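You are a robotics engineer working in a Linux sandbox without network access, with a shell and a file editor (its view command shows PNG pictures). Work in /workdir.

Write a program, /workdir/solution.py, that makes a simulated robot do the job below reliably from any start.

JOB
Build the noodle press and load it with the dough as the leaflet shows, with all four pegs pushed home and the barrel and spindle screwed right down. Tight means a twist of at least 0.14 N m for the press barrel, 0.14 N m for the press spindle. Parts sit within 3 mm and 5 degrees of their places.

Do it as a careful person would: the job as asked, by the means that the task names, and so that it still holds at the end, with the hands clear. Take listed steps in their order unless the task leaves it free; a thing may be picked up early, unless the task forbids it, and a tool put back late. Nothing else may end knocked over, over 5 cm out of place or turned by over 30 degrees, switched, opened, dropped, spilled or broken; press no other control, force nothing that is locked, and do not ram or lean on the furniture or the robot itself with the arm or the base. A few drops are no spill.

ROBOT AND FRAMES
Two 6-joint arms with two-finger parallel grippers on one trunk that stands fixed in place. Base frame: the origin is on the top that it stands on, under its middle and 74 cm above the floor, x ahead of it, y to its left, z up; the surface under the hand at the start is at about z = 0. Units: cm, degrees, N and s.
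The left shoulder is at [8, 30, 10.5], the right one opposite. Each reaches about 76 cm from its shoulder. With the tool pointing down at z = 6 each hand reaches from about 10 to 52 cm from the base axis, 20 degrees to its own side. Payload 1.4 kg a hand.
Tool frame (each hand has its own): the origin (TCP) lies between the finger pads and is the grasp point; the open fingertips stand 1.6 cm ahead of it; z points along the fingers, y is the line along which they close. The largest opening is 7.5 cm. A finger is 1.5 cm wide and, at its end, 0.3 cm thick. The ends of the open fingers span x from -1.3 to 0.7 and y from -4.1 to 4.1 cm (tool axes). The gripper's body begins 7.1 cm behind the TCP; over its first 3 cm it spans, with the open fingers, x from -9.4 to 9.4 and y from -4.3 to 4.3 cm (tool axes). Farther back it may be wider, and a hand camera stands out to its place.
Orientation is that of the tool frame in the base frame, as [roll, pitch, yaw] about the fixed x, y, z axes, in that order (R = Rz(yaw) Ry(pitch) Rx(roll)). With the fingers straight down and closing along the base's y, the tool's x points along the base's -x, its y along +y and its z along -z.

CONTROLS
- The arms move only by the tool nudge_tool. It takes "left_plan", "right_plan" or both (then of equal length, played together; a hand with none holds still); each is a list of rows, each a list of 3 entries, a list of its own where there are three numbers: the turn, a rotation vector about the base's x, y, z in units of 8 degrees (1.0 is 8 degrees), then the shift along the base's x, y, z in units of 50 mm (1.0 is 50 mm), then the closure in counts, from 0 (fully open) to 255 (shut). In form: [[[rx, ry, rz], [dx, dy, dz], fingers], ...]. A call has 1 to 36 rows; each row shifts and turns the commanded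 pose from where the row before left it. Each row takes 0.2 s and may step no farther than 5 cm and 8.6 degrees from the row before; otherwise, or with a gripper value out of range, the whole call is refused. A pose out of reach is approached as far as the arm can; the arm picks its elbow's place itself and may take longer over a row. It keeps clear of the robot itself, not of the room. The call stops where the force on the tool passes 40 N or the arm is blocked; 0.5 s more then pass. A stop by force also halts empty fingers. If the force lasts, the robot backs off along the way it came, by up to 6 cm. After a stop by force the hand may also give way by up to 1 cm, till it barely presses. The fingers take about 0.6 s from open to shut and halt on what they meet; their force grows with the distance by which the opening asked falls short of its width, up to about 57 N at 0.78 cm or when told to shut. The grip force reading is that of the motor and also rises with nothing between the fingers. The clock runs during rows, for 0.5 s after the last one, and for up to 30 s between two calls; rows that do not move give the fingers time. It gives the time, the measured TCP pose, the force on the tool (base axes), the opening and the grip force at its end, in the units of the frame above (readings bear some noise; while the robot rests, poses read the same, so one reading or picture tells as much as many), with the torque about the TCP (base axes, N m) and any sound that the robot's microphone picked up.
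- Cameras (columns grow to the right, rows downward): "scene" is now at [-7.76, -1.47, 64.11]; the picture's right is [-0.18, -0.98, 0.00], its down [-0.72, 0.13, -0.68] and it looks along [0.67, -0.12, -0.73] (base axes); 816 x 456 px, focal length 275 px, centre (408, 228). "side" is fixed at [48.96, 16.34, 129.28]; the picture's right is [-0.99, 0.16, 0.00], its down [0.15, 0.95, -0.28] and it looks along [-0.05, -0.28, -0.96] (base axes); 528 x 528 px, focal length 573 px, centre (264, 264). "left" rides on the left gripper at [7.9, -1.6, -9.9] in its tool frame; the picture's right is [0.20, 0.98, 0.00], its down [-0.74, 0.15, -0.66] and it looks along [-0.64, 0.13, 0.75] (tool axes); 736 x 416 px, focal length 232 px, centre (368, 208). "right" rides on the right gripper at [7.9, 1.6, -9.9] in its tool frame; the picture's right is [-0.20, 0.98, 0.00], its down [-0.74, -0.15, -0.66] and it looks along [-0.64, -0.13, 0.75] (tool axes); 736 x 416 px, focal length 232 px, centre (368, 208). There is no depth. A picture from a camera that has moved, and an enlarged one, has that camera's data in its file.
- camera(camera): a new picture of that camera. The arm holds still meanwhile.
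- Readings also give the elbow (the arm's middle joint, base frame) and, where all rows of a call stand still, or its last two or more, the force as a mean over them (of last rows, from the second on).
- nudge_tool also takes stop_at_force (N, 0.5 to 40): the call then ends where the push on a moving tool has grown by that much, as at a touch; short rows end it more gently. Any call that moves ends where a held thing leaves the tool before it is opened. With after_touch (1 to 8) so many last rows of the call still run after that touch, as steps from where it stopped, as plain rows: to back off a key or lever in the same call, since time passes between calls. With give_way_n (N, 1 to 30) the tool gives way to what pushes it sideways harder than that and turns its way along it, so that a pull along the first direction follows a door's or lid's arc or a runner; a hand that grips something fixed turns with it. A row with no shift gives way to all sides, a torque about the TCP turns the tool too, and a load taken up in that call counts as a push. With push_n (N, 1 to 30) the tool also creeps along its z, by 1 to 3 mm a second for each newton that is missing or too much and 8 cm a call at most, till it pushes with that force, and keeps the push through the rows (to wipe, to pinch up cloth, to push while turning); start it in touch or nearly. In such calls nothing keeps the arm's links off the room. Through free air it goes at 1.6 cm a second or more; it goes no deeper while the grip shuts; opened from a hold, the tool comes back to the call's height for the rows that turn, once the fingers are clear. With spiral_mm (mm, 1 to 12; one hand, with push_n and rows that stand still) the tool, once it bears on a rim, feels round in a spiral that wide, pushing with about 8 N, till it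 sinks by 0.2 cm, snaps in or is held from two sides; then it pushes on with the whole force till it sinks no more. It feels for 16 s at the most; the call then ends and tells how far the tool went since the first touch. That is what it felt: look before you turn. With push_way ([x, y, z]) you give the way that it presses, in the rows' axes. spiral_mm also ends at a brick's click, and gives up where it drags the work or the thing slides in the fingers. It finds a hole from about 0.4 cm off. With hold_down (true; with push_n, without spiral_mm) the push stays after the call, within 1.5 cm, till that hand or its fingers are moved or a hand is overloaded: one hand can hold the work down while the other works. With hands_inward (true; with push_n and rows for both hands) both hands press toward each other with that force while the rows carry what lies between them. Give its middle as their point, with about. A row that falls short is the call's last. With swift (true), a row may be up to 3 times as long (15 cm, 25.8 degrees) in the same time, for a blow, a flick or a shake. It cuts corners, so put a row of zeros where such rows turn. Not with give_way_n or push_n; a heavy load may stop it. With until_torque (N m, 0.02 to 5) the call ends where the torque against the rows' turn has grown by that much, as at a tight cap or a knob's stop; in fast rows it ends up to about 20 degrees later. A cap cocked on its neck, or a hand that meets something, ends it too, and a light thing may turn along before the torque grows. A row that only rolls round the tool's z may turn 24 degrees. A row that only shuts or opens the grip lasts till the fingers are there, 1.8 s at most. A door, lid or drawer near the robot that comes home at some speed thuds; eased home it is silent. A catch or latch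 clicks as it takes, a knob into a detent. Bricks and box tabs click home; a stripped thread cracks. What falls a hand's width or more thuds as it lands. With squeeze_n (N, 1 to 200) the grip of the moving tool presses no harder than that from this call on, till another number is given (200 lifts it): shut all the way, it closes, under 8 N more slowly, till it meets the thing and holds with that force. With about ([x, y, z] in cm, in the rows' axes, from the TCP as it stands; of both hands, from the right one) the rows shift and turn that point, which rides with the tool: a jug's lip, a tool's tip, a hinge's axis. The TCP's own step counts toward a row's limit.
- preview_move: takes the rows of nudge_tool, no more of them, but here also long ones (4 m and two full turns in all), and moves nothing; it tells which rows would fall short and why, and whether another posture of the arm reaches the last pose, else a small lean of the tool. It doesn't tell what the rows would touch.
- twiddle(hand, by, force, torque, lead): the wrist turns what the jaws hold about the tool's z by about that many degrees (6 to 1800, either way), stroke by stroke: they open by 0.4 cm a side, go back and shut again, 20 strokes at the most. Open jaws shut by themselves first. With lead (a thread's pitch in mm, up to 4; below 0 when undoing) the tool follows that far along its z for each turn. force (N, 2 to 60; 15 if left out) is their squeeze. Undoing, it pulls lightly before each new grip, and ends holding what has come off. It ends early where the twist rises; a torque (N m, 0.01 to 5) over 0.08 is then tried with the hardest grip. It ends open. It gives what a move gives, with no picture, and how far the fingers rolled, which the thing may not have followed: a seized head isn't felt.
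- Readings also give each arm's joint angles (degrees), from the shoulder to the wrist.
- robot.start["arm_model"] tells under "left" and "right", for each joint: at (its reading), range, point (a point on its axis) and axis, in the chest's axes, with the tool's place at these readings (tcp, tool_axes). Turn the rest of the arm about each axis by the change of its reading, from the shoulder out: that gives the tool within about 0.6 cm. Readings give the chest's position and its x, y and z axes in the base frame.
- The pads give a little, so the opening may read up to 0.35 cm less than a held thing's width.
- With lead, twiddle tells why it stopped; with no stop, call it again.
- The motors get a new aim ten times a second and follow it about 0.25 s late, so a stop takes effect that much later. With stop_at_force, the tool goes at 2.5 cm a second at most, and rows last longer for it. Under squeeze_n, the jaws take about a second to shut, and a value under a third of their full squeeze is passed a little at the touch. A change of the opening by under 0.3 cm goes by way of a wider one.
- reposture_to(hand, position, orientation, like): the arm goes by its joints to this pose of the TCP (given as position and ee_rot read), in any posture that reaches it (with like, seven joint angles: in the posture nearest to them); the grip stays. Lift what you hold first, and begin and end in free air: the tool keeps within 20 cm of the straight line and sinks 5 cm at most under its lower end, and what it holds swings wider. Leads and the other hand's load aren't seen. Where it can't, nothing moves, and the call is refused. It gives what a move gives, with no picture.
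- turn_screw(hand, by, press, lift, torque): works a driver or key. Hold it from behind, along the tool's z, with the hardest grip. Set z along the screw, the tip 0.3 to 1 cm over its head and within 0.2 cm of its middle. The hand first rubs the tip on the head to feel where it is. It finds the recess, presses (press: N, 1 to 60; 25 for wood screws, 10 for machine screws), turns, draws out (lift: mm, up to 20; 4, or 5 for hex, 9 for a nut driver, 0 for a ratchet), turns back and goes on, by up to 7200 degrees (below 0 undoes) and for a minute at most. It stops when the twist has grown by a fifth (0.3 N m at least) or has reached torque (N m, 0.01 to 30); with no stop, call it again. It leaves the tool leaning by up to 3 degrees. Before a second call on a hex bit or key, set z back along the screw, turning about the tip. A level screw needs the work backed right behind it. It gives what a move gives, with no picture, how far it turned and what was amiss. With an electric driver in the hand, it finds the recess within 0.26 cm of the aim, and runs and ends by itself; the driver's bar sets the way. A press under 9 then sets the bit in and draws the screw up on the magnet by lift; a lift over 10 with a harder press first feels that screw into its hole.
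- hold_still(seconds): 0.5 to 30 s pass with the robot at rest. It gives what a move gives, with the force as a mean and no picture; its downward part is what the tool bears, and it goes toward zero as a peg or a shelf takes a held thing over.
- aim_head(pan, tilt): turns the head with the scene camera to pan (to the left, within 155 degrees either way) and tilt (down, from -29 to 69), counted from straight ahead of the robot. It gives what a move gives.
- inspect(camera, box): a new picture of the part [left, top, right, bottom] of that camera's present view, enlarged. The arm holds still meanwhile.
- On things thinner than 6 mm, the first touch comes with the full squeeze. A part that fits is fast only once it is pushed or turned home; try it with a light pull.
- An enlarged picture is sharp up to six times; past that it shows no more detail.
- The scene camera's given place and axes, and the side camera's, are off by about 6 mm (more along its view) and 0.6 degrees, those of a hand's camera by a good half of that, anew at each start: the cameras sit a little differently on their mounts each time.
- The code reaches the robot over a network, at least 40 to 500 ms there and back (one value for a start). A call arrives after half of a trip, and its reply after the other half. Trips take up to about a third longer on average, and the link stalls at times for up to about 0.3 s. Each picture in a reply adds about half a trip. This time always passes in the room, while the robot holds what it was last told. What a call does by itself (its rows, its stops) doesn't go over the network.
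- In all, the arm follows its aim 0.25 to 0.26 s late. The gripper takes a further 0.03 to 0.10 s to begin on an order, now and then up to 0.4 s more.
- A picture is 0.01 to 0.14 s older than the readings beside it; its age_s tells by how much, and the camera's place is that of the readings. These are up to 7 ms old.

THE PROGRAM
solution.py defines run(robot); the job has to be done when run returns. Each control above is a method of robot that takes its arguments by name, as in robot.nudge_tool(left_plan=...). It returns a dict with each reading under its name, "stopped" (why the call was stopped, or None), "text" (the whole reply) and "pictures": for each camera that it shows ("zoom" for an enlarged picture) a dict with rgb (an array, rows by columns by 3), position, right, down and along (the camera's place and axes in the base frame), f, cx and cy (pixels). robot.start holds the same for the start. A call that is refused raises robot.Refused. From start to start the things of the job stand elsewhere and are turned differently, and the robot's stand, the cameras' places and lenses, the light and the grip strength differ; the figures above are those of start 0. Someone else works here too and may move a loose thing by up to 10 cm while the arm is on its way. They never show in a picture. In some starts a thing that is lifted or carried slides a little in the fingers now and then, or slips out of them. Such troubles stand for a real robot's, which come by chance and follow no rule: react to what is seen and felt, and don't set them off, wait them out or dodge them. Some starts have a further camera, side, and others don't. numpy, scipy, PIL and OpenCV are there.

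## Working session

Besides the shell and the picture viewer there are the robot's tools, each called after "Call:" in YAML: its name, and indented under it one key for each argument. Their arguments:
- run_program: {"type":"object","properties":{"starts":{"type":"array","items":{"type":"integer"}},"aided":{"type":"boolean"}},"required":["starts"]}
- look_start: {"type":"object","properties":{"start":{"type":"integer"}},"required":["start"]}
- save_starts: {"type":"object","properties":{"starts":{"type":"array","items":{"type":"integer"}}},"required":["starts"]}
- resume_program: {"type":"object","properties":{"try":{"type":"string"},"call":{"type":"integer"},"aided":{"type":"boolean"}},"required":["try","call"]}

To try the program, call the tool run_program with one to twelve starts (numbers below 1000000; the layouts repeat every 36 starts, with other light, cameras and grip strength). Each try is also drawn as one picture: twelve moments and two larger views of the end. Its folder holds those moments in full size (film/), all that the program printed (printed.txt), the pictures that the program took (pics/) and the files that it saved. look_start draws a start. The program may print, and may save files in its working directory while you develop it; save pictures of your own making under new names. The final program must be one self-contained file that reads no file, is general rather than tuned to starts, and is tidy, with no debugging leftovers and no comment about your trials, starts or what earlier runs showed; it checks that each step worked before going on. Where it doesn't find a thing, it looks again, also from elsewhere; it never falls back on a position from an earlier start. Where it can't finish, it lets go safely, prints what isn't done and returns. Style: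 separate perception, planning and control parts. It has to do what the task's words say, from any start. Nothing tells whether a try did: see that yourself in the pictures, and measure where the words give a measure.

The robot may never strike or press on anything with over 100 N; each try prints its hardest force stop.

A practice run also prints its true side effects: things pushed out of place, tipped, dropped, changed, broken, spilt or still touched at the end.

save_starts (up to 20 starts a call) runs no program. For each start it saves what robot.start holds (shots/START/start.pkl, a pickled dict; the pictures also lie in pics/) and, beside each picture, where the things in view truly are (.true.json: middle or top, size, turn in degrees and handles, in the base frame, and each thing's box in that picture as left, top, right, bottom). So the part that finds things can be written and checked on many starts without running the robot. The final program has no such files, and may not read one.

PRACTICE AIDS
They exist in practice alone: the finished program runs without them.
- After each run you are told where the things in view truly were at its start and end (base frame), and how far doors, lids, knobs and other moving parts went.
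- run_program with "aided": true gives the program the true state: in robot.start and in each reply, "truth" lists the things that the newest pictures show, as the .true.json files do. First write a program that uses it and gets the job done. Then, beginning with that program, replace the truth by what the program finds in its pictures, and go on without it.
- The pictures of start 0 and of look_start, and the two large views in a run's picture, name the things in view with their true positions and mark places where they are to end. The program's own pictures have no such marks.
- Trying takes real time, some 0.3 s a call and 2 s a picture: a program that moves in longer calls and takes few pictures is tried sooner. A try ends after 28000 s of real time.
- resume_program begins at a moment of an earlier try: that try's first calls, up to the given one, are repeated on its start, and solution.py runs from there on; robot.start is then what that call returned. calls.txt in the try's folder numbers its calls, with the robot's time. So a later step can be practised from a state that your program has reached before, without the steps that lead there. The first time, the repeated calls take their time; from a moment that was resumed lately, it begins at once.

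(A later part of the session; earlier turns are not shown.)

```bash
cd /workdir; cat src/80_job.py
```

```text
# ======================================================================
# Control: building the press
# ======================================================================

class Fitting:
    """A held part on its way into a seat; distances count from the seat, along the entry."""

    def __init__(self, arm, press, seat, hold):
        self.arm, self.press, self.seat, self.part = arm, press, seat, arm.held
        self.place = shift(-seat.offset(seat.drop)) @ inverse(press.T) @ hold.part
        self.back = inverse(hold.tool) @ hold.back
        self.standoff = seat.travel + STANDOFF

    @property
    def entry(self):
        return self.press.T[:3, :3] @ self.seat.entry

    def part_at(self, distance):
        return self.press.T @ shift(self.seat.offset(distance)) @ self.place

    def tool_at(self, distance):
        return self.part_at(distance) @ inverse(self.part.T)

    def distance(self):
        return ((self.arm.tool @ self.part.T)[:3, 3] - self.part_at(0)[:3, 3]) @ self.entry

    def nose(self, distance):
        """The corners of the part's leading end."""
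        corners = self.part.shape.vertices()
        depth = corners @ self.place[:3, :3].T @ self.seat.entry
        return apply(self.part_at(distance), corners[depth < depth.min() + 2.9])

    def focus(self):
        """Points round the spot where part and press meet."""
        return np.r_[self.nose(self.standoff), self.nose(self.standoff - 3)]


class Screwing:
    """A threaded part on the press and the hand that turns it; headings count in the base's frame."""

    def __init__(self, world, seat, turning):
        self.world, self.seat, self.arm, self.grip = world, seat, turning.arm, turning.grip
        self.first, self.last = turning.heading, turning.heading - turning.span
        self.middle = turning.heading - turning.span / 2
        self.opening = opening_for(self.grip.width, 0.6)

    @property
    def place(self):
        return self.world.seated[self.seat]

    def height(self):
        return self.place[2, 3] - self.seat.pose[2, 3]

    def tool_at(self, heading):
        return self.world.one(BASE).T @ shift(self.place[:3, 3]) @ rot_z(heading) @ self.grip.pose

    def heading(self):
        fingers = (inverse(self.world.one(BASE).T) @ self.arm.tool)[:3, 2]
        return self.middle + wrap(azimuth(fingers) - self.middle)

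    def arc_to(self, heading):
        return self.tool_at(np.linspace(self.heading(), heading, 12)[1:])

    def start(self):
        """The heading at which the next stroke begins, and how wide the part is between the fingers there."""
        if self.seat.kind is not SPINDLE:
            return self.first, self.grip.width
        bar = yaw_of(self.place)
        knob = self.first - max(0.0, (self.first - bar + 12) % 180 - 24)
        ends = self.first - max(0.0, (self.first - bar + 96) % 180 - 6)
        return max((knob, 3.0), (ends, self.grip.width))

    def note_turn(self, degrees):
        sunk = min(PITCH * degrees / 360, max(self.height(), 0))
        self.world.set_seat(self.seat, shift(-sunk * UP) @ self.place @ rot_z(-degrees))


class Builder(Hands):
    """The skills that put the parts together."""
    SNUG, TIGHT = 0.18, 0.2      # N m: where a stroke stops, and what counts as tight for all the reading's error
    PEG_HOME = 3.25              # a peg's head and its post together are no wider than this

    @property
    def press(self):
        return self.world.one(BASE)

    def carry_base(self, move):
        """Carries the base level and just over the table, since its ring gives little to hold."""
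        arm, base, way = move.arm, move.part, move.put
        start = base.T
        self.pick(arm, base, move.take)
        tools = way @ inverse(start) @ move.take.part @ inverse(base.T)
        arm.trace(shift(HOVER * UP) @ tools, 0.25)
        arm.slide(shift(0.6 * UP) @ tools[-1], 0.15)
        arm.slide(shift(-0.1 * UP) @ tools[-1], 0.1, False)
        self.release(arm, shift(BACK_OFF * UP) @ tools[-1], FINGER_GAP)
        base.T = way[-1]
        self.world.things.append(base)
        if not self.eyes.look(arm, base):
            raise Mishap('the base is not where it was set down', base)

    def place_base(self):
        """Brings the base to the site, where both arms reach round it."""
        if not self.press:
            raise Mishap('the base is not found')
        for _ in range(12):
            way = self.planner.way_for_base()
            move, turn = distance_between(way[0], way[-1])
            arrived = move < 1.5 and turn < 6
            obstacles = self.planner.in_the_way(way[:1] if arrived else way)
            if obstacles:
                self.make(self.planner.move_off_site(obstacles[0]))
            elif arrived:
                self.planner.site, self.planner.reserved = self.press.T, self.press.T[None]
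                return
            else:
                self.carry_base(self.planner.move_along(way))
        raise Mishap('the base does not get to its site')

    def take_for(self, seat):
        """Takes a part so that it can go into this seat; gives the arm that holds it."""
        for _ in range(6):
            try:
                move = self.planner.move_to_seat(seat)
            except Stuck:
                for part in self.world.all(seat.kind):
                    self.examine(part)
                move = self.planner.move_to_seat(seat)
            self.make(move)
            if move.arm.held:
                return move.arm
        raise Mishap('the %s was not got into the hand' % seat.name)

    def line_up(self, fitting):
        """Looks and corrects till the part waits right before its seat; fails if it has slid in the fingers."""
        arm, seat, grip = fitting.arm, fitting.seat, fitting.arm.grip
        for again in range(4):
            before = self.press.centre
            if not (self.eyes.look_from_head(arm, fitting.focus()) if arm.grip.blind
                    else self.eyes.look(arm, self.press, fitting.focus())):
                raise Mishap('the %s and its place are not both in sight' % seat.name)
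            if again and length(self.press.centre - before) > 0.7:
                raise Mishap('the press shifts as the %s comes near' % seat.name)
            if arm.grip is not grip:
                return False
            if arm.off(fitting.tool_at(fitting.distance())) < 0.35:
                break
            arm.settle(fitting.tool_at(fitting.standoff), 0.25)
        arm.settle(fitting.tool_at(seat.travel + 0.45), 0.11, 4)
        return True

    def wiggle(self, fitting, distance):
        """Circles and rocks the part a little while it is pushed toward a distance."""
        across, nose = unit(np.cross(fitting.entry, self.press.T[:3, 1])), fitting.nose(distance)
        rock = min(3.0, 40 / length(np.ptp(nose, axis=0)))
        tools = []
        for angle in range(0, 721, 30):
            swell = np.sin(angle / 4 * RAD)
            aside, axis = apply(turned_about((0, 0, 0), fitting.entry, np.array([angle, -angle])), [across])[:, 0]
            tools.append(shift(0.6 * swell * aside) @ turned_about(nose.mean(0), axis, rock * min(2 * swell, 1)))
        fitting.arm.trace(np.array(tools) @ fitting.tool_at(distance), 0.15, False)

    def push_in(self, fitting):
        """Brings the part from the standoff to where it is let go; tells whether it got there."""
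        arm, seat = fitting.arm, fitting.seat
        step, beyond = (0.5, 0.0) if seat.kind is PEG else (3.0, 0.3)
        snug = 0.13 if seat.kind is DIE else seat.slack
        stops = [*np.arange(seat.travel - 1, seat.drop + 0.2 * step, -step), seat.drop - beyond]
        for stop in stops:
            arm.slide(fitting.tool_at(stop), 0.12 if stop in (stops[0], stops[-1]) else 0.25, False)
            if fitting.distance() > max(stop + 0.35, seat.drop + snug):
                self.wiggle(fitting, max(stop - 0.3, fitting.distance() - 1.0))
                arm.slide(fitting.tool_at(stop), 0.12, False)
            if fitting.distance() > max(stop + 0.35, seat.drop + seat.slack):
                return False
        lag = fitting.distance() - seat.drop
        if seat.kind is PEG and lag > 0.12:
            arm.slide(fitting.tool_at(seat.drop - lag), 0.12, False)
        return True

    def lower_dough(self, fitting):
        """Lowers the dough into the barrel's mouth; tells whether it hangs straight there, or has slid on in."""
        arm, grip, drop = fitting.arm, fitting.arm.grip, fitting.seat.drop
        try:
            arm.slide(fitting.tool_at(drop), 0.12, False)
        except Mishap as stop:
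            if LOST not in str(stop):
                raise
            return True
        return self.eyes.look(arm, None, fitting.nose(drop)) and arm.grip is grip and fitting.distance() < drop + 0.6

    @staticmethod
    def draw_back(fitting):
        """Takes a blocked part back to the standoff; tells whether it came. One that sticks is left where it was."""
        arm, blocked = fitting.arm, fitting.distance()
        for distance in np.linspace(blocked, fitting.standoff, int((fitting.standoff - blocked) / 1.5) + 2)[1:]:
            arm.slide(fitting.tool_at(distance), 0.25, False)
            if fitting.distance() < distance - 0.7:
                arm.slide(fitting.tool_at(blocked), 0.15, False)
                return False
        return True

    def insert(self, arm, seat):
        """Brings the held part into its seat, and keeps hold of it."""
        grip = fitting = None
        for _ in range(4):
            if arm.grip is not grip:
                grip = arm.grip
                hold, = self.planner.at_seat(arm, seat, [grip])
                if np.isinf(hold.cost):
                    raise Mishap('the %s cannot be fitted as it is held' % seat.name)
                fitting = Fitting(arm, self.press, seat, hold)
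                self.travel(arm, arm.model.solve(fitting.tool_at(fitting.standoff)))
            if self.line_up(fitting):
                entered = self.lower_dough(fitting) if seat.kind is DOUGH else self.push_in(fitting)
                if entered or not self.draw_back(fitting):
                    return fitting
        raise Mishap('the %s does not go in' % seat.name)

    def let_go(self, fitting):
        arm, seat = fitting.arm, fitting.seat
        tool = fitting.tool_at(max(fitting.distance(), seat.drop))
        arm.slide(tool, 0.15, False)
        self.release(arm, tool @ fitting.back, 0.5)

    def start_thread(self, fitting):
        """Gives a threaded part its first turn, as far as the arm can go in this grip."""
        arm, tool = fitting.arm, fitting.tool_at(fitting.distance() - 0.2)
        tools = turned_about(fitting.part_at(0)[:3, 3], UP, -np.arange(0, 61, 5.0)) @ tool
        room = Room(arm.model, self.planner.bodies(arm), [(fitting.part.shape, fitting.part_at(fitting.seat.drop))])
        costs = sum(room.cost(tools[1:] @ end, opening_for(arm.grip.width, 0.5)) for end in (ORIGIN, fitting.back))
        count = np.isfinite(np.cumsum(costs)).sum()
        if count > 2:
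            arm.trace(tools[:count - 1], 0.5, False)
            fitting.place = fitting.place @ rot_z(-5.0 * (count - 2))

    def push_home(self, seat):
        """Pinches a peg's head and its post together, so that no force is left over to shift the press."""
        arm, hold = self.planner.pinch_for(seat)
        tool, back, peg = (inverse(self.press.T) @ T for T in (hold.tool, hold.back, hold.part))
        self.travel(arm, arm.model.solve(hold.back), OPEN)
        focus = apply(hold.part @ shift(np.outer((-2.5, 0), (1, 0, 0))), PEG.skin).reshape(-1, 3)
        if not self.eyes.look(arm, self.press, focus):
            raise Mishap('the %s is not in sight' % seat.name)
        tool, back = self.press.T @ tool, self.press.T @ back
        inward = -self.press.T[:3, :3] @ seat.entry
        arm.settle(moved(tool, 0.5 * step_between(tool, back)), 0.2, 2)
        arm.settle(tool, 0.15, 2)
        arm.slide(shift((0.6 + seat.distance(peg)) * inward) @ tool, 0.15, False)
        arm.shut(25)
        arm.shut(45)
        width = arm.opening
        arm.open(OPEN)
        arm.slide(tool, 0.3)
        arm.slide(back)
        if not self.PEG_HOME - 0.6 < width < self.PEG_HOME:
            raise Mishap('the %s is not home' % seat.name)
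        self.world.set_seat(seat, seat.pose)

    def follow_thread(self, arm, seat):
        """Looks how far a threaded part has turned and sunk."""
        doubts = [spread((1, 1, 0.01), (0.15, 0.15, 0.2)), spread((2, 2, 0.01), (0.3, 0.3, 0.5))]
        T = self.eyes.look_at_seat(arm, seat, self.world.seated[seat], doubts)
        if T is None:
            raise Mishap('the %s is not seen on its thread' % seat.name)
        self.world.set_seat(seat, level(T))

    def stroke(self, screwing, squeeze):
        """Turns the part till the hand's range ends or the part resists; gives the twist that it then bears."""
        arm, start = screwing.arm, screwing.heading()
        arm.shut(squeeze)
        try:
            arm.trace(screwing.arc_to(screwing.last), 0.8 if screwing.height() > 0.2 else 0.5, False,
                      until_torque=self.SNUG)
        except Mishap as stop:
            if 'torque' not in str(stop):
                raise
            arm.trace(screwing.arc_to(screwing.heading() - 5), 0.2, False)
        twist, turn = arm.torque[2], start - screwing.heading()
        arm.open(screwing.opening)
        screwing.note_turn(turn)
        return twist - arm.torque[2]

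    def screw_down(self, seat):
        """Turns a part stroke by stroke till it is right down and tight."""
        screwing = Screwing(self.world, seat, self.planner.turning_for(seat))
        arm, firmness, tight = screwing.arm, 1.0, 0
        self.travel(arm, arm.model.solve(screwing.tool_at(screwing.middle) @ shift(0, 0, -BACK_OFF)), screwing.opening)
        self.follow_thread(arm, seat)
        arm.slide(screwing.tool_at(screwing.middle))
        try:
            for count in range(45):
                arm.trace(screwing.arc_to(screwing.start()[0]), 0.9)
                if seat.kind is SPINDLE or count % 3 == 0 or tight:
                    self.follow_thread(arm, seat)
                heading, width = screwing.start()
                if abs(heading - screwing.heading()) > 4:
                    arm.trace(screwing.arc_to(heading), 0.9)
                if arm.off(screwing.tool_at(heading)) > 0.3:
                    arm.settle(screwing.tool_at(heading), 0.25, 2)
                twist = self.stroke(screwing, firmness * 80 / width)
                tight = tight + 1 if twist > self.TIGHT else 0
                if tight == 2:
                    break
                if not tight and twist > 0.1 and screwing.height() < 0.15:
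                    firmness = min(1.25 * firmness, 2.0)
        finally:
            arm.open(screwing.opening)
            arm.trace(screwing.arc_to(screwing.middle), 0.9)
            arm.slide(arm.tool @ shift(0, 0, -BACK_OFF))
        self.follow_thread(arm, seat)
        if tight < 2 or screwing.height() > 0.25:
            raise Mishap('the %s is not right down and tight' % seat.name)

    def check_seat(self, arm, seat, place):
        """Looks at a seat. A part that sits right there counts as fitted, one that sits wrong as loose."""
        if seat.kind is DOUGH:
            self.park(arm)
            found = place if self.eyes.dough_in_barrel() else None
        else:
            doubts = [spread(2, 0.2), spread(5, 0.6), spread(8, 1.0)]
            if seat.kind is POST:
                doubts = [spread((0.7, 0.7, 0.5), (0.1, 0.1, rise)) for rise in (0.2, 0.8)]
            found = self.eyes.look_at_seat(arm, seat, place, doubts)
        self.world.set_seat(seat, None)
        if found is not None and seat.holds(found):
            along = seat.distance(found) * (seat.kind is PEG or seat.kind in TURNING_GRIPS)
            turn = yaw_of(found) * (seat.kind is SPINDLE)
            self.world.set_seat(seat, shift(along * seat.entry) @ seat.pose @ rot_z(turn))
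        elif found is not None:
            self.world.things.append(Thing(seat.kind, self.press.T @ found))

    def visit_seat(self, seat):
        """Checks a seat with an empty hand."""
        arm, hold = self.planner.view_of(seat)
        if seat.kind is not DOUGH:
            self.travel(arm, arm.model.solve(hold.back), opening_for(hold.grip.width))
        expected = shift(seat.offset(seat.drop * (seat.kind is not DOUGH))) @ seat.pose
        self.check_seat(arm, seat, self.world.seated.get(seat, expected))

    def fit_part(self, seat):
        arm = self.take_for(seat)
        fitting = self.insert(arm, seat)
        if seat.kind in TURNING_GRIPS:
            self.start_thread(fitting)
        distance = {PEG: fitting.distance(), DOUGH: 0.0}.get(seat.kind, seat.drop)
        place = shift(distance * seat.entry) @ fitting.place
        self.let_go(fitting)
        self.world.set_seat(seat, place)
        self.check_seat(arm, seat, place)
        if seat not in self.world.seated:
            raise Mishap('the %s does not sit right' % seat.name)

    def do_step(self, seat):
        if seat not in self.world.seated:
            self.fit_part(seat)
        if seat.kind is PEG:
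            self.push_home(seat)
        if seat.kind in TURNING_GRIPS:
            self.screw_down(seat)


class Job(Builder):
    """The leaflet's steps in their order."""
    TRIES = 9
    TROUBLES = Mishap, Stuck, np.linalg.LinAlgError

    def __init__(self, robot):
        super().__init__(robot)
        self.steps_left = list(LEAFLET_ORDER)

    def insist(self, step, seat=None):
        """Does a step; after a mishap it takes stock and tries again."""
        self.planner.shunned, trouble = [], None
        for _ in range(self.TRIES):
            try:
                if trouble:
                    self.take_stock(seat, getattr(trouble, 'suspect', None))
                return step(seat) if seat else step()
            except self.TROUBLES as error:
                trouble = error
                self.report(error)
        raise Stuck(str(trouble))

    @staticmethod
    def report(trouble):
        print('Taking stock: %s.' % trouble)

    def take_stock(self, seat, suspect):
        """Gets both hands empty and out of the way, and looks where everything is."""
        self.clear_hands()
        if suspect in self.world.things:
            self.world.distrust(suspect)
        spots = self.eyes.review_table()
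        if not self.press:
            self.search(*spots)
        if seat and self.press and (seat in self.world.seated or seat.kind in self.world.missing()):
            self.visit_seat(seat)
            if self.world.missing():
                self.clear_hands()
                spots = self.eyes.review_table()
        self.search(*spots)
        if not self.press:
            raise Mishap('the base is not found')

    def survey_table(self):
        """Maps the table from the head; gives the spots on it, and which of them are hidden."""
        self.fold_arms()
        for pan, tilt in ((0, 55), (8, 48), (-8, 62)):
            self.robot.aim_head(pan=pan, tilt=tilt)
            spots = self.eyes.map_table()
            if len(self.world.trays()) == 2:
                return spots
        raise Stuck('the trays are not found')

    def get_ready(self):
        spots = self.survey_table()
        self.insist(self.calibrate_arms)
        self.insist(lambda: self.search(*spots))
        self.insist(self.planner.choose_site)

    def build(self):
        self.get_ready()
        self.insist(self.place_base)
        self.assemble()

    def assemble(self):
        while self.steps_left:
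            self.insist(self.do_step, self.steps_left[0])
            del self.steps_left[0]
        self.secure_pegs()

    def secure_pegs(self):
        """Pushes the upper pegs home once more, since turning the spindle works them loose."""
        for seat in LEAFLET_ORDER:
            if seat.kind is PEG and seat.pose[2, 3] > BEAM_Z:
                try:
                    self.push_home(seat)
                except self.TROUBLES as error:
                    self.report(error)

    def withdraw(self):
        """Sets down what is held and takes both hands away."""
        for _ in range(3):
            try:
                return self.clear_hands()
            except self.TROUBLES as error:
                self.report(error)
        print('The hands could not be taken clear.')
```

```bash
cd /workdir; cat src/70_skills.py src/60_arm.py
```

```text
# ======================================================================
# Control: taking, carrying and setting down
# ======================================================================

class Hands:
    """The skills that move parts about the table."""

    def __init__(self, robot):
        self.robot, self.world = robot, World()
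        self.arms = [Arm(robot, 'left'), Arm(robot, 'right')]
        self.eyes = Eyes(robot, self.world, self.arms)
        self.planner = Planner(self.world, self.arms)

    def fold_arms(self):
        """Draws both arms in and up, out of the scene camera's way, before anything is known of the table."""
        for arm in self.arms:
            heading = arm.q[0]
            arm.set_opening(OPEN)
            for posture in ([heading, -18, 85, 80, 90, 0], np.r_[heading, FOLDED], Planner.PARK):
                arm.follow(np.array([posture]))

    def travel(self, arm, goal, opening=None):
        """Goes to a posture by a free way; the other arm makes room first."""
        for other in self.arms:
            if other is not arm:
                self.park(other)
        self.go(arm, goal, opening)

    def room(self, arm):
        other = self.other(arm)
        return Room(arm.model, self.world.bodies() + [(arm_shape(other.model, other.q), ORIGIN)])

    def go(self, arm, goal, opening=None):
        way = self.room(arm).route(arm.aim, goal, max(arm.opening, opening or 0), arm.load_points())
        if opening:
            arm.set_opening(opening)
        arm.follow(way[1:], 0.7 if arm.held else 1.0)

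    def other(self, arm):
        return self.arms[1 - self.arms.index(arm)]

    @staticmethod
    def is_parked(arm):
        return np.abs(arm.aim - Planner.PARK).max() < 2

    def park(self, arm):
        if not self.is_parked(arm):
            self.go(arm, Planner.PARK)

    def calibrate(self, arm):
        """Lets the hand camera see the table from several postures, to learn the arm's errors."""
        tray = self.world.one(FRAME_TRAY if arm.side == 'left' else FITTINGS_TRAY)
        base = self.world.one(BASE) or tray
        good = 0
        for target, variant in ((tray, 0), (tray, 1), (base, 2), (base, 1), (tray, 2), (base, 0), (tray, 3)):
            for posture in self.planner.viewpoints(arm, target.centre, variant)[:1]:
                self.travel(arm, posture, OPEN)
                if not arm.fingers_seen:
                    arm.fingers_seen = self.eyes.calibrate_fingers(arm)
                good += self.eyes.look(arm)
            if good == 4:
                return
        if good < 2:
            raise Stuck('the %s hand camera does not show the things on the table' % arm.side)

    def calibrate_arms(self):
        for arm in self.arms:
            self.calibrate(arm)

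    def search(self, spots, blind):
        """Searches with the hands' cameras while parts are missing, first where the scene camera is blind."""
        worth = np.where(blind, 1.0, 0.06)
        options = self.world.missing() and [(arm, q, self.eyes.near_sight(arm, q, spots))
                                            for arm in self.arms for q in self.planner.lookouts(arm)]
        for _ in range(16):
            if not self.world.missing() or not options:
                return
            gains = [worth @ shown * (0.7 if self.is_parked(arm) else 1.0) for arm, _, shown in options]
            arm, q, shown = options.pop(int(np.argmax(gains)))
            worth[shown] *= 0.15
            try:
                self.travel(arm, q, OPEN)
            except Stuck:
                continue
            self.eyes.search_near(arm)

    def examine(self, part):
        """Looks at a part from as near as a hand's camera safely gets."""
        corners = apply(part.T, part.shape.vertices())
        top = np.r_[part.centre[:2], corners[:, 2].max() + 0.5]
        options = [(length(arm.model.tool(q)[:3, 3] - top), arm, q) for arm in self.arms
                   for q in self.planner.lookouts(arm) if self.eyes.near_sight(arm, q, top[None])[0]]
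        if options:
            _, arm, q = min(options, key=lambda option: option[0])
            self.travel(arm, q, OPEN)
            if not self.eyes.look(arm, part, corners):
                raise Mishap('the %s is not where it seemed to be' % part.kind.name, part)

    def back_out(self, arm):
        arm.slide(self.room(arm).way_out(arm.tool, arm.opening, arm.load_points()), free=not arm.held)

    def clear_hands(self):
        """Gets both hands empty and out of the way."""
        for arm in self.arms:
            if not self.is_parked(arm):
                self.planner.shunned.append(arm.tool)
                self.back_out(arm)
            if arm.held:
                self.unload(arm)
        for arm in self.arms:
            self.park(arm)

    def unload(self, arm):
        """Sets the held part down. If it isn't in the hand as it seems to be, it is set down by feel."""
        for _ in range(3):
            try:
                return self.put_down(arm, self.planner.spot_for(arm))
            except (Mishap, Stuck) as trouble:
                if not arm.held:
                    raise
                if str(trouble) == HELD_BACK:
                    break
        room = self.room(arm)
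        for tool in shift(np.outer(np.arange(0, 30, 1.5), -UP)) @ arm.tool:
            if arm.lag() > 0.8 or np.isinf(room.cost(tool[None], opening_for(arm.grip.width))[0]):
                break
            arm.slide(tool, 0.3, False)
        arm.aim = arm.q
        self.release(arm, arm.tool, FINGER_GAP)
        self.back_out(arm)

    def approach(self, arm, part, hold):
        """Brings the open hand before a part and looks at it; gives the hold as it is now."""
        opening = opening_for(hold.grip.width)
        self.travel(arm, arm.model.solve(hold.back), opening)
        for _ in range(3):
            before = part.T
            if not self.eyes.look(arm, part, apply(part.T, part.shape.vertices()) if part.kind.bulk < 12 else None):
                raise Mishap('the %s is not where it was' % part.kind.name, part)
            motion = part.T @ inverse(before)
            hold = hold._replace(tool=motion @ hold.tool, back=motion @ hold.back, part=motion @ hold.part)
            move, turn = distance_between(arm.tool, hold.back)
            if move > 1.5 or turn > 12 or tilt_of(motion) > 7:
                raise Mishap('the %s is not as it was' % part.kind.name)
            if move < 0.6 and turn < 4:
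                break
            arm.slide(hold.back)
        return hold

    def pick(self, arm, part, hold):
        kind, hold = part.kind, self.approach(arm, part, hold)
        way_in = step_between(hold.tool, hold.back)
        arm.settle(moved(hold.tool, way_in * 0.4), 0.15, 2)
        arm.slide(moved(hold.tool, way_in * 0.03), 0.2)
        if arm.off(hold.tool) > 0.25:
            arm.slide(moved(hold.tool, way_in * 0.03), 0.2)
        if kind is BASE:      # its ring is so low that the fingertips have to rest on the board
            arm.slide(shift(-0.4 * UP) @ hold.tool, 0.1, False)
        arm.shut(kind.squeeze, hold.grip.width - kind.give - 0.1 if kind.give else 0.0)
        if not -max(0.55, kind.give) < arm.opening - hold.grip.width < (0.14 if tilt_of(hold.part) < 4 else 0.35):
            gripped = arm.opening
            arm.open(opening_for(max(gripped, hold.grip.width)))
            arm.slide(hold.back)
            raise Mishap('the fingers shut to %.1f cm on the %s' % (gripped, kind.name), part if gripped < 0.4 else None)
        planned = inverse(hold.grip.pose)
        off = step_between(planned, inverse(arm.tool) @ hold.part) * [0, 1, 0, 1, 0, 1]
        self.world.things.remove(part)
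        part.T, arm.grip = moved(planned, off), hold.grip
        arm.carry(part)
        for offset in way_up(kind, hold.part, self.world.bodies()):
            arm.slide(shift(offset) @ hold.tool, 0.15 if kind is BASE else 0.3)

    def put_down(self, arm, T):
        """Sets the held part on the table at T."""
        part = arm.held
        for _ in range(3):
            grip = arm.grip
            hold, = self.planner.on_table(arm, part, T, [grip])
            if np.isinf(hold.cost):
                raise Mishap('the %s cannot be set down there' % part.kind.name)
            self.travel(arm, arm.model.solve(shift(lift_for(part.kind) * UP) @ hold.tool))
            self.eyes.look(arm)
            if arm.grip is grip:
                break
        tool = hold.part @ inverse(part.T)
        arm.settle(shift(0.8 * UP) @ tool, 0.3, 2)
        arm.slide(shift(-0.12 * UP) @ tool, 0.15, False)
        self.release(arm, tool @ inverse(hold.tool) @ hold.back, FINGER_GAP)
        part.T = hold.part
        if part.kind.falls_to(part.T)[1] < 5:
            part.T = shift(-self.world.height_of(part) * UP) @ part.T
            self.world.things.append(part)
        else:
            self.eyes.search_near(arm)

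    def release(self, arm, back, gap):
        """Lets the surface take the held part's weight, opens, and backs off."""
        arm.carry(None)
        arm.follow(arm.aim[None], 0.2, False)
        arm.open(opening_for(arm.grip.width, gap))
        arm.slide(back)

    def make(self, move):
        self.pick(move.arm, move.part, move.take)
        if move.put is not None:
            self.put_down(move.arm, move.put)


# ======================================================================
# Control: one arm
# ======================================================================

LOST = 'left the tool'      # the robot's words for a held thing that has slipped
HELD_BACK = 'the part has met something on its way'


class Mishap(Exception):
    """Something went otherwise than planned; a new look and another try may mend it."""

    def __init__(self, text, suspect=None):
        super().__init__(text)
        self.suspect = suspect      # a thing that isn't where it was thought to be


class Arm:
    """Moves an arm to true poses, making up for the lag of its joints."""
    ROW = np.array([3.8, 6.5, 12.0])      # cm, degrees of the tool and degrees of a joint in a row at full pace
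    GIVE = np.array([0.72, 0.72, 0.72, 5.7, 5.7, 5.7])      # degrees that a joint gives for each N m
    DRIFT = 0.3      # the share of a long move's miss that is put down to the commanded pose, which isn't told

    def __init__(self, robot, side):
        self.robot, self.side, self.model = robot, side, ArmModel(side)
        self.linkage = self.model.linkage
        self.q = None
        self.read(robot.start)
        self.command = self.linkage.tool(self.q)
        self.aim = self.q                   # the posture last asked for
        self.sense = np.zeros(6)            # the way that each joint last turned
        self.friction = np.array([0.22, 0.3, 0.25, 0.4, 0.27, 0.27])
        self.trim = np.zeros(6)
        self.fingers = 0
        self.held = None                    # a thing whose pose is given in the tool's frame
        self.grip = None
        self.taken = self.gripped = None    # the held thing's pose and the opening when it last came to rest
        self.fingers_seen = False

    def read(self, reply):
        roll, pitch, yaw = reply[self.side + '_ee_rot']
        q = self.linkage.solve(shift(reply[self.side + '_position']) @ rot_z(yaw) @ rot_y(pitch) @ rot_x(roll))
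        if not np.isfinite(q).all():
            q = np.delete(reply[self.side + '_joint angles'], 2)
        if self.q is not None:
            self.model.travel(self.q, q)
        self.q, self.opening = q, reply[self.side + '_opening']
        self.torque = np.array(reply[self.side + '_wrist_torque'])

    @property
    def tool(self):
        return self.model.tool(self.q)

    def carry(self, thing):
        self.held, self.taken, self.gripped = thing, thing and thing.T, self.opening
        self.model.load = thing.kind.weight if thing else 0.0

    def is_empty(self):
        """Whether the fingers have shut as far as they were told, with no part left to stop them."""
        least = OPEN * (1 - self.fingers / 255)
        return self.opening - least < min(0.25, (self.gripped - least) / 2)

    def load_points(self):
        return apply(self.held.T, self.held.kind.skin) if self.held else None

    def droop(self, q):
        return self.GIVE * (self.linkage.gravity(q, self.model.load) - self.linkage.gravity(q, 0.0))

    def commands_for(self, postures):
        return self.linkage.tool(np.clip(postures - self.droop(postures), self.linkage.LOW, self.linkage.HIGH))

    def send(self, commands, **options):
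        """Plays commanded poses, one to a row. A few rows that the robot cuts short are passed over."""
        patience = 4
        while len(commands):
            commands = self.within_rows(commands)
            some = commands[:36]
            steps = step_between(np.r_[self.command[None], some[:-1]], some)
            rows = [[(step[:3] / (8 * RAD)).tolist(), (step[3:] / 5).tolist(), self.fingers] for step in steps]
            try:
                reply = self.robot.nudge_tool(**{self.side + '_plan': rows}, **options)
            except self.robot.Refused as refusal:
                reply = dict(self.robot.hold_still(seconds=0.5), stopped=str(refusal))
            self.read(reply)
            stopped, short = reply['stopped'], re.search(r'out of reach.*?row (\d+)', reply['text'])
            self.command = self.commands_for(self.q) if stopped or short else some[-1]
            if LOST in (stopped or '') and not self.held and patience:      # it is known, or no part was carried
                commands, patience = commands[int(re.search(r'row (\d+)|$', stopped)[1] or 1) - 1:], patience - 1
                continue
            commands = commands[int(short[1]) + 1 if short else 36:]
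            patience -= bool(short)
            if short and not (patience > 0 and len(commands)):
                stopped = 'the arm fell short of a pose'
            if self.held and (LOST in (stopped or '') or self.is_empty() or self.opening < self.gripped - 0.7):
                self.read(self.robot.hold_still(seconds=2))
                self.carry(None if self.is_empty() else self.held)
                stopped = stopped or 'the part has ' + LOST
            if stopped:
                self.command = self.commands_for(self.q)
                self.break_off(stopped)

    def break_off(self, reason):
        self.aim, self.trim, self.sense = self.q, np.zeros(6), np.zeros(6)
        raise Mishap(reason)

    def lag(self):
        """How far the tool is from where it was last asked to be."""
        return distance_between(*self.linkage.tool(np.array([self.aim, self.q])))[0]

    def timed(self, postures, pace):
        """Postures for rows along a chain of postures, starting and ending gently."""
        fine = np.concatenate([np.linspace(a, b, int(np.abs(b - a).max() / 2) + 1, endpoint=False)
                               for a, b in zip(postures, postures[1:])] + [postures[-1:]])
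        tools = self.linkage.tool(fine)
        steps = step_between(tools[:-1], tools[1:])
        sizes = np.c_[np.linalg.norm(steps[:, 3:], axis=1), np.linalg.norm(steps[:, :3], axis=1) / RAD,
                      np.abs(np.diff(fine, axis=0)).max(1)]
        clock = np.r_[0, np.cumsum((sizes / self.ROW).max(1) / pace + 1e-9)]
        for count in itertools.count(1):
            speeds = np.minimum(1, np.minimum(np.arange(1, count + 1), np.arange(count, 0, -1)) / 3.5)
            if speeds.sum() >= clock[-1]:
                times = np.cumsum(speeds) * clock[-1] / speeds.sum()
                return np.stack([np.interp(times, clock, column) for column in fine.T], 1)

    def follow(self, postures, pace=1.0, free=True, **options):
        """Goes through postures. free says that the move ends touching nothing, so that its lag tells something."""
        start = self.aim
        rows = self.timed(np.r_[start[None], postures], pace)
        lags, anchor = [], start
        for q in rows:
            turned = np.abs(q - anchor) > 0.07
            self.sense = np.where(turned, np.sign(q - anchor), self.sense)
            anchor = np.where(turned, q, anchor)
            lags.append(self.friction * self.sense + self.trim * np.exp(-(length(q - start) / 25) ** 2))
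        self.trim = lags[-1] - self.friction * self.sense
        self.aim = rows[-1]
        commands = self.commands_for(rows + lags)
        self.send(np.r_[commands, commands[-1:]], **options)
        if free and self.held and self.lag() > 2.5:
            self.break_off(HELD_BACK)
        if free:
            miss, far = self.aim - self.q, np.abs(self.aim - start) > 2
            lesson = np.clip(0.2 * miss * self.sense, -0.06, 0.06) * far
            self.friction = np.clip(self.friction + lesson, 0.08, 0.9)
            unexplained = miss - np.clip(0.5 * miss, -0.2, 0.2)
            if length(self.aim - start) > 40 and not self.held:
                asked, reached = self.linkage.tool(np.array([self.aim, self.q]))
                self.command = moved(self.command, self.DRIFT * step_between(asked, reached))
                unexplained -= self.DRIFT * miss
            self.trim = np.clip(self.trim + unexplained - lesson * self.sense, -3, 3)

    def within_rows(self, commands):
        """The commands, with poses put between those that lie too far apart for one row."""
        chain = np.r_[self.command[None], commands]
        steps = step_between(chain[:-1], chain[1:])
        counts = np.maximum(np.linalg.norm(steps[:, 3:], axis=1) / 4.9, np.linalg.norm(steps[:, :3], axis=1) / RAD / 8.4)
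        return np.concatenate([moved(T, np.outer(np.arange(1, n + 1) / n, step))
                               for T, step, n in zip(chain, steps, counts.astype(int) + 1)])

    def trace(self, poses, pace=0.4, free=True, **options):
        """Moves the tool through true poses."""
        postures = self.model.solve(poses)
        if np.any(self.linkage.margin(postures) < -3):
            raise Mishap('a pose is out of reach')
        self.follow(postures, pace, free, **options)

    def slide(self, T, pace=0.4, free=True, **options):
        """Moves the tool straight to a true pose."""
        self.trace(straight(self.model.tool(self.aim), T), pace, free, **options)

    def shake_loose(self):
        """Rocks the joints less and less, which leaves them in the middle of their friction's play."""
        swing = np.outer((1, -0.8, 0.6, -0.45, 0.3, -0.15, 0, 0), (2 * self.friction + 0.2) * (1, 1, -1, 1, 1, 1))
        self.sense = np.zeros(6)
        self.send(self.commands_for(self.aim + self.trim + swing))
        self.trim = np.clip(self.trim + 0.8 * (self.aim - self.q), -3, 3)

    def settle(self, T, tolerance=0.1, tries=3):
        """Slides to a pose in free air, and corrects what the joints' friction leaves over."""
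        self.slide(T)
        for _ in range(tries):
            if self.off(T) < tolerance:
                break
            self.shake_loose()

    def off(self, T):
        """How far the fingers, and what they hold, are from where they would be with the tool at T."""
        points = np.array([(0, -3, 1), (0, 3, 1)])
        if self.held:
            points = np.r_[points, apply(self.held.T, self.held.shape.vertices())]
        return np.linalg.norm(apply(self.tool, points) - apply(T, points), axis=1).max()

    def set_opening(self, opening):
        """The fingers take this opening during the next move."""
        self.fingers = int(round(255 * (1 - min(opening, OPEN) / OPEN)))

    def open(self, opening):
        self.set_opening(opening)
        self.send(np.array([self.command] * 2))

    def shut(self, squeeze, least=0.0):
        """Shuts the fingers with a force, but no farther than to the least opening."""
        self.set_opening(least)
        for _ in range(4):
            before = self.opening
            self.send(np.array([self.command] * 3), squeeze_n=squeeze)
            if squeeze > 8 or abs(self.opening - before) < 0.05:
                break
```

```bash
cd /workdir; awk '/^#202 /,/^#290 /' runs/053_start55/log.txt | cut -c1-210
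```

```text
#202 t418    mv r free (4.84 11.06 6.26 y160.3 t164.6) miss [0.11 0.08 -0.10 | 0.1 0.3 0.2] F [0.3, 0.2, -0.5] M [0.01, 0.0, 0.01] op 3.31 
#202 t418  PLAN left peg (6.00 10.50 0.00 y-20.0 t0.0) cost 4.3 grip 5 w1.6 tool tilt 47 head -20 put None cpu 0.1
#202 t418    route 3 cpu 0.2
#203 t424    mv r free (27.54 -43.96 35.37 y143.5 t128.0) miss [-0.11 -0.05 0.01 | -0.2 0.1 0.2] F [-0.5, 1.0, 0.0] M [0.01, -0.01, -0.03] op 3.31 
#203 t424    route 3 cpu 1.1
#204 t430    mv l free (3.88 11.49 6.50 y159.5 t132.8) miss [0.04 0.21 0.17 | 0.4 -0.4 0.1] F [-0.4, -0.9, -0.1] M [0.02, 0.02, 0.0] op 3.31 
#206 t430   LOOK k0206 left True q mera=0.68 sure=0.81 tool [-0.09 0.02 0.07 | -0.2 0.3 -0.0] peg[0.19 0.09 0.04 | 0.1 0.2 -0.6]  cpu 0.3
#207 t432    mv l free (4.05 11.05 3.68 y159.8 t133.3) miss [-0.02 -0.34 0.01 | -0.6 0.4 -0.2] F [-0.7, 1.2, 1.8] M [0.05, 0.04, 0.02] op 3.31 
#208 t434    mv shake [-0.07 0.05 -0.12 | -0.2 -0.1 0.1] off 0.15
#209 t436    mv shake [-0.07 0.06 -0.03 | 0.2 0.2 -0.0] off 0.11
#210 t438    mv l free (4.13 11.40 2.08 y159.1 t133.1) miss [0.07 0.01 0.07 | 0.3 -0.1 0.0] F [-0.6, 0.1, 0.0] M [0.02, -0.03, -0.01] op 3.31 
#211 t439    shut left (200.0, 0.0) 1.51 51.90
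#212 t441    mv l free (4.17 11.39 4.41 y159.4 t133.2) miss [0.11 0.00 0.04 | 0.0 0.1 0.1] F [-0.5, 0.1, -0.9] M [-0.05, 0.02, 0.02] op 1.51 
#212 t441    route 5 cpu 1.4
#213 t450    mv l free (33.56 14.00 13.09 y78.6 t133.2) miss [0.00 -0.07 0.07 | -0.0 -0.0 -0.0] F [-0.7, -0.3, -0.8] M [0.02, 0.01, -0.01] op 1.51 
#215 t450   LOOK k0215 left True q held=0.81 mera=0.75 sure=0.69 tool [-0.04 -0.06 0.01 | -0.0 -0.0 -0.1] base[0.10 0.09 0.02 | 0.1 -0.2 0.6] held [-0.03 -0.00 -0.12 | -0.2 -0.1 -0.2] cpu 0.4
#216 t452    mv l free (33.24 13.33 12.54 y78.9 t133.5) miss [-0.06 -0.05 -0.04 | 0.3 0.1 -0.0] F [-0.5, -0.3, 0.4] M [0.04, -0.03, 0.03] op 1.51 
#217 t454    mv l CONT (33.10 11.94 12.52 y78.7 t133.3) miss [0.06 -0.02 0.03 | 0.0 -0.0 -0.1] F [0.9, 1.1, -0.7] M [0.0, 0.02, 0.01] op 1.51 
#218 t455    mv l CONT (33.02 11.49 12.50 y78.7 t133.1) miss [0.06 -0.08 0.01 | -0.1 0.0 -0.2] F [0.3, 1.1, -0.4] M [0.02, -0.01, 0.01] op 1.51 
#218 t455  PUSHED first lower peg True dist 1.73
#219 t456    mv l CONT (33.02 11.49 12.50 y78.7 t133.1) miss [0.06 -0.08 0.01 | -0.1 0.0 -0.2] F [0.3, -0.2, -0.8] M [-0.01, 0.03, -0.01] op 1.51 
#220 t457    mv l CONT (33.01 11.49 12.50 y78.7 t133.1) miss [0.05 -0.08 -0.00 | -0.1 0.0 -0.2] F [1.8, -0.2, -0.1] M [0.0, 0.02, -0.01] op 1.51 
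#222 t460    mv l free (33.46 14.78 15.40 y79.1 t133.0) miss [-0.12 -0.02 -0.18 | -0.2 0.3 -0.1] F [-1.2, -0.1, -0.3] M [0.0, 0.01, 0.02] op 2.61 
#224 t460   CHECK k0224 first lower peg q sure=0.61 sure=0.77 col=0.92 [-0.22 0.16 -0.60 | -0.8 15.7 3.3] (-9.95 0.16 9.90 y3.2 t15.8) False
#224 t460 MISHAP Mishap the first lower peg does not sit right fit_part < do_step < insist
#225 t463    mv l free (33.53 14.71 16.96 y78.8 t133.0) miss [0.10 -0.02 0.06 | -0.0 -0.1 -0.1] F [0.4, -0.3, 0.0] M [0.0, 0.0, 0.01] op 2.61 
#226 t468    mv l free (27.73 42.92 35.46 y-151.6 t127.3) miss [0.08 -0.11 -0.08 | -0.2 0.4 -0.1] F [-0.2, -0.3, 0.0] M [-0.01, -0.01, -0.02] op 2.61 
#236 t468   REVIEW missing [] cpu 0.6
#236 t468   FOUND [] cpu 0.0
#236 t468  PLAN right peg (29.20 -39.07 0.48 y-155.9 t0.0) cost 9.9 grip 22 w1.6 tool tilt 0 head -66 put (13.00 -10.50 0.00 y-100.0 t0.0) cpu 2.4
#237 t476    mv r free (30.87 -38.37 7.42 y114.1 t179.8) miss [0.17 0.13 -0.13 | 0.2 0.1 -0.0] F [-0.4, 0.0, 0.3] M [-0.01, -0.02, 0.01] op 3.31 
#239 t476   LOOK k0239 right True q mera=0.76 sure=0.83 tool [-0.04 -0.14 -0.03 | 0.0 -0.2 -0.0] peg[0.00 0.10 0.04 | -0.1 0.1 -0.4]  cpu 0.2
#240 t478    mv r free (30.85 -38.29 4.90 y113.9 t179.8) miss [0.14 0.11 0.01 | -0.1 -0.0 0.3] F [-0.3, -0.3, -0.3] M [-0.02, -0.05, 0.0] op 3.31 
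#241 t480    mv shake [0.16 0.02 -0.05 | -0.1 -0.2 -0.1] off 0.17
#242 t483    mv shake [-0.06 0.02 -0.05 | 0.1 0.2 0.2] off 0.09
#243 t484    mv r free (30.73 -38.38 3.21 y113.8 t179.9) miss [0.02 0.02 -0.02 | 0.0 -0.0 0.2] F [0.3, -1.3, 1.0] M [-0.01, 0.01, -0.01] op 3.31 
#244 t486    shut right (200.0, 0.0) 1.49 52.10
#245 t488    mv r free (30.77 -38.45 5.62 y113.5 t179.8) miss [0.06 -0.05 0.04 | -0.1 -0.1 -0.1] F [-0.3, 0.3, -0.6] M [-0.04, 0.01, 0.0] op 1.49 
#245 t488    route 4 cpu 0.9
#246 t495    mv r free (13.61 -8.94 5.02 y170.0 t179.8) miss [0.21 -0.07 -0.06 | -0.2 -0.0 -0.0] F [0.5, 0.2, 0.5] M [-0.06, 0.02, 0.02] op 1.49 
#247 t495   LOOK k0247 right True q held=0.85 mera=0.72 tool [-0.05 0.04 -0.04 | -0.1 0.1 0.0]  held [-0.07 -0.01 0.05 | 0.1 -0.1 0.4] cpu 0.2
#248 t497    mv r free (13.11 -8.97 3.39 y170.9 t179.5) miss [-0.13 -0.05 -0.11 | -0.3 0.3 0.5] F [-0.7, 0.8, -0.1] M [0.0, 0.03, 0.01] op 1.49 
#249 t498    mv r CONT (13.11 -8.92 2.61 y170.9 t179.7) miss [-0.13 0.00 0.03 | -0.1 0.1 0.5] F [0.5, -0.2, 2.3] M [-0.07, 0.01, -0.01] op 1.49 
#250 t500    mv r CONT (13.14 -8.92 2.62 y170.9 t179.7) miss [-0.11 0.00 0.04 | -0.1 0.1 0.5] F [0.1, 0.1, 2.3] M [-0.07, 0.01, 0.04] op 1.49 
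#252 t503    mv r free (13.40 -8.88 7.28 y170.4 t179.5) miss [0.13 0.05 0.08 | 0.2 0.1 -0.0] F [-0.3, -0.2, -1.0] M [-0.02, 0.02, 0.0] op 3.38 
#252 t503  PLAN left peg (13.00 -10.50 0.00 y-100.0 t0.0) cost 6.0 grip 5 w1.6 tool tilt 47 head -100 put None cpu 0.1
#252 t503    route 3 cpu 0.2
#253 t509    mv r free (27.63 -43.81 35.40 y143.4 t127.8) miss [-0.01 0.13 0.02 | -0.3 -0.0 0.1] F [0.1, 0.1, 0.1] M [0.03, 0.0, -0.02] op 3.38 
#253 t509    route 4 cpu 0.4
#254 t515    mv l free (13.30 -8.35 6.33 y79.8 t132.9) miss [-0.10 -0.10 0.00 | -0.1 0.1 -0.3] F [1.6, -0.8, 0.3] M [0.02, 0.01, 0.02] op 3.31 
#256 t515   LOOK k0256 left True q mera=0.81 sure=0.85 tool [0.01 0.15 -0.00 | -0.1 0.0 0.1] peg[-0.19 0.15 0.02 | 0.2 -0.1 1.0]  cpu 0.3
#257 t518    mv l free (13.20 -8.23 3.59 y81.0 t133.3) miss [0.04 -0.12 -0.07 | 0.1 -0.1 0.2] F [0.1, -0.2, 0.9] M [0.01, 0.03, -0.02] op 3.31 
#258 t520    mv shake [0.03 0.08 -0.14 | 0.2 0.1 0.2] off 0.17
#259 t522    mv shake [-0.03 0.04 0.08 | -0.0 0.1 -0.5] off 0.12
#260 t524    mv l free (13.18 -8.14 2.21 y80.8 t133.0) miss [0.01 -0.04 0.22 | -0.2 0.1 -0.1] F [0.2, -0.3, 0.6] M [0.0, 0.0, -0.01] op 3.31 
#261 t525    mv l free (13.16 -8.15 2.12 y80.7 t133.0) miss [-0.01 -0.06 0.13 | -0.2 0.1 -0.2] F [-1.0, -0.5, 0.1] M [0.0, 0.0, -0.01] op 3.31 
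#262 t526    shut left (200.0, 0.0) 1.49 52.20
#263 t528    mv l free (13.19 -8.08 4.31 y81.0 t133.2) miss [0.02 0.02 -0.05 | -0.0 -0.1 0.2] F [-0.3, 0.0, -0.5] M [0.01, -0.01, -0.02] op 1.49 
#263 t528 MISHAP Mishap the first lower peg cannot be fitted as it is held insert < fit_part < do_step < insist
#264 t530    mv l CONT (13.20 -8.14 10.17 y80.9 t133.1) miss [0.02 -0.04 -0.14 | -0.1 0.0 -0.0] F [0.6, -0.4, -0.1] M [0.0, -0.02, 0.02] op 1.49 
#265 t533    mv l free (10.62 -5.07 4.37 y60.6 t133.1) miss [-0.02 -0.03 0.03 | 0.2 0.2 0.3] F [-1.4, 1.9, 0.1] M [-0.02, 0.02, 0.06] op 1.49 
#266 t533   LOOK k0266 left True q held=0.77 mera=0.79 tool [-0.13 -0.04 -0.06 | -0.0 -0.1 -0.2]  held [-0.03 0.01 0.04 | -0.1 0.0 -0.1] cpu 0.2
#267 t534    mv l free (10.64 -5.08 3.09 y59.4 t132.2) miss [0.00 -0.04 0.26 | -0.4 -0.1 -0.2] F [0.1, 0.1, 0.5] M [0.01, 0.01, 0.03] op 1.49 
#268 t536    mv l CONT (10.68 -5.08 1.99 y59.5 t132.4) miss [0.05 -0.04 0.08 | -0.2 -0.1 -0.1] F [-1.4, 0.9, 1.4] M [0.02, -0.02, 0.02] op 1.49 
#269 t537    mv l CONT (10.68 -5.08 2.00 y59.5 t132.4) miss [0.05 -0.04 0.08 | -0.2 -0.1 -0.1] F [0.0, 0.1, 1.7] M [-0.01, -0.01, 0.04] op 1.49 
#271 t540    mv l free (10.66 -4.91 6.35 y60.0 t132.8) miss [-0.01 0.09 -0.19 | 0.4 0.0 -0.1] F [-0.6, -0.4, -0.5] M [-0.02, 0.01, -0.03] op 3.38 
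#271 t540    route 4 cpu 0.4
#272 t547    mv l free (27.75 43.13 35.47 y-151.5 t127.2) miss [0.09 0.08 -0.07 | 0.0 0.3 0.1] F [-0.4, 0.3, -1.1] M [-0.02, -0.05, -0.03] op 3.38 
#282 t547   REVIEW missing [] cpu 0.7
#282 t547   FOUND [] cpu 0.0
#282 t547  PLAN left peg (9.50 -7.00 0.00 y-120.0 t0.0) cost 6.0 grip 5 w1.6 tool tilt 47 head -120 put None cpu 0.1
#282 t547    route 3 cpu 0.3
#283 t556    mv l free (10.51 -4.92 6.35 y60.2 t132.9) miss [-0.13 0.10 0.02 | -0.1 0.0 0.2] F [-0.6, 0.2, 0.3] M [0.04, 0.0, -0.01] op 3.38 
#285 t556   LOOK k0285 left True q mera=0.82 sure=0.85 tool [0.03 0.10 0.02 | -0.1 0.1 0.1] peg[0.11 -0.06 -0.02 | 0.0 -0.1 -2.9]  cpu 0.2
#286 t558    mv l free (10.89 -5.22 3.71 y57.4 t133.1) miss [0.05 -0.07 0.09 | 0.0 -0.0 0.4] F [-0.4, -1.0, 0.8] M [0.07, 0.0, 0.05] op 3.38 
#287 t560    mv l free (10.79 -5.15 1.95 y56.8 t133.0) miss [-0.06 -0.00 0.00 | -0.0 0.1 -0.2] F [0.7, 0.8, 0.5] M [-0.03, 0.01, -0.03] op 3.38 
#288 t561    shut left (200.0, 0.0) 1.51 51.50
#289 t563    mv l free (10.85 -5.17 4.28 y56.8 t133.1) miss [0.00 -0.02 -0.03 | 0.1 0.0 -0.2] F [0.2, -0.2, -0.3] M [-0.03, -0.02, -0.02] op 1.51 
#289 t563 MISHAP Mishap the first lower peg cannot be fitted as it is held insert < fit_part < do_step < insist
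#290 t565    mv l CONT (11.02 -5.30 10.22 y56.9 t133.3) miss [0.17 -0.11 -0.07 | 0.1 0.0 0.0] F [0.1, 0.2, -1.0] M [0.0, -0.01, 0.0] op 1.51 
```

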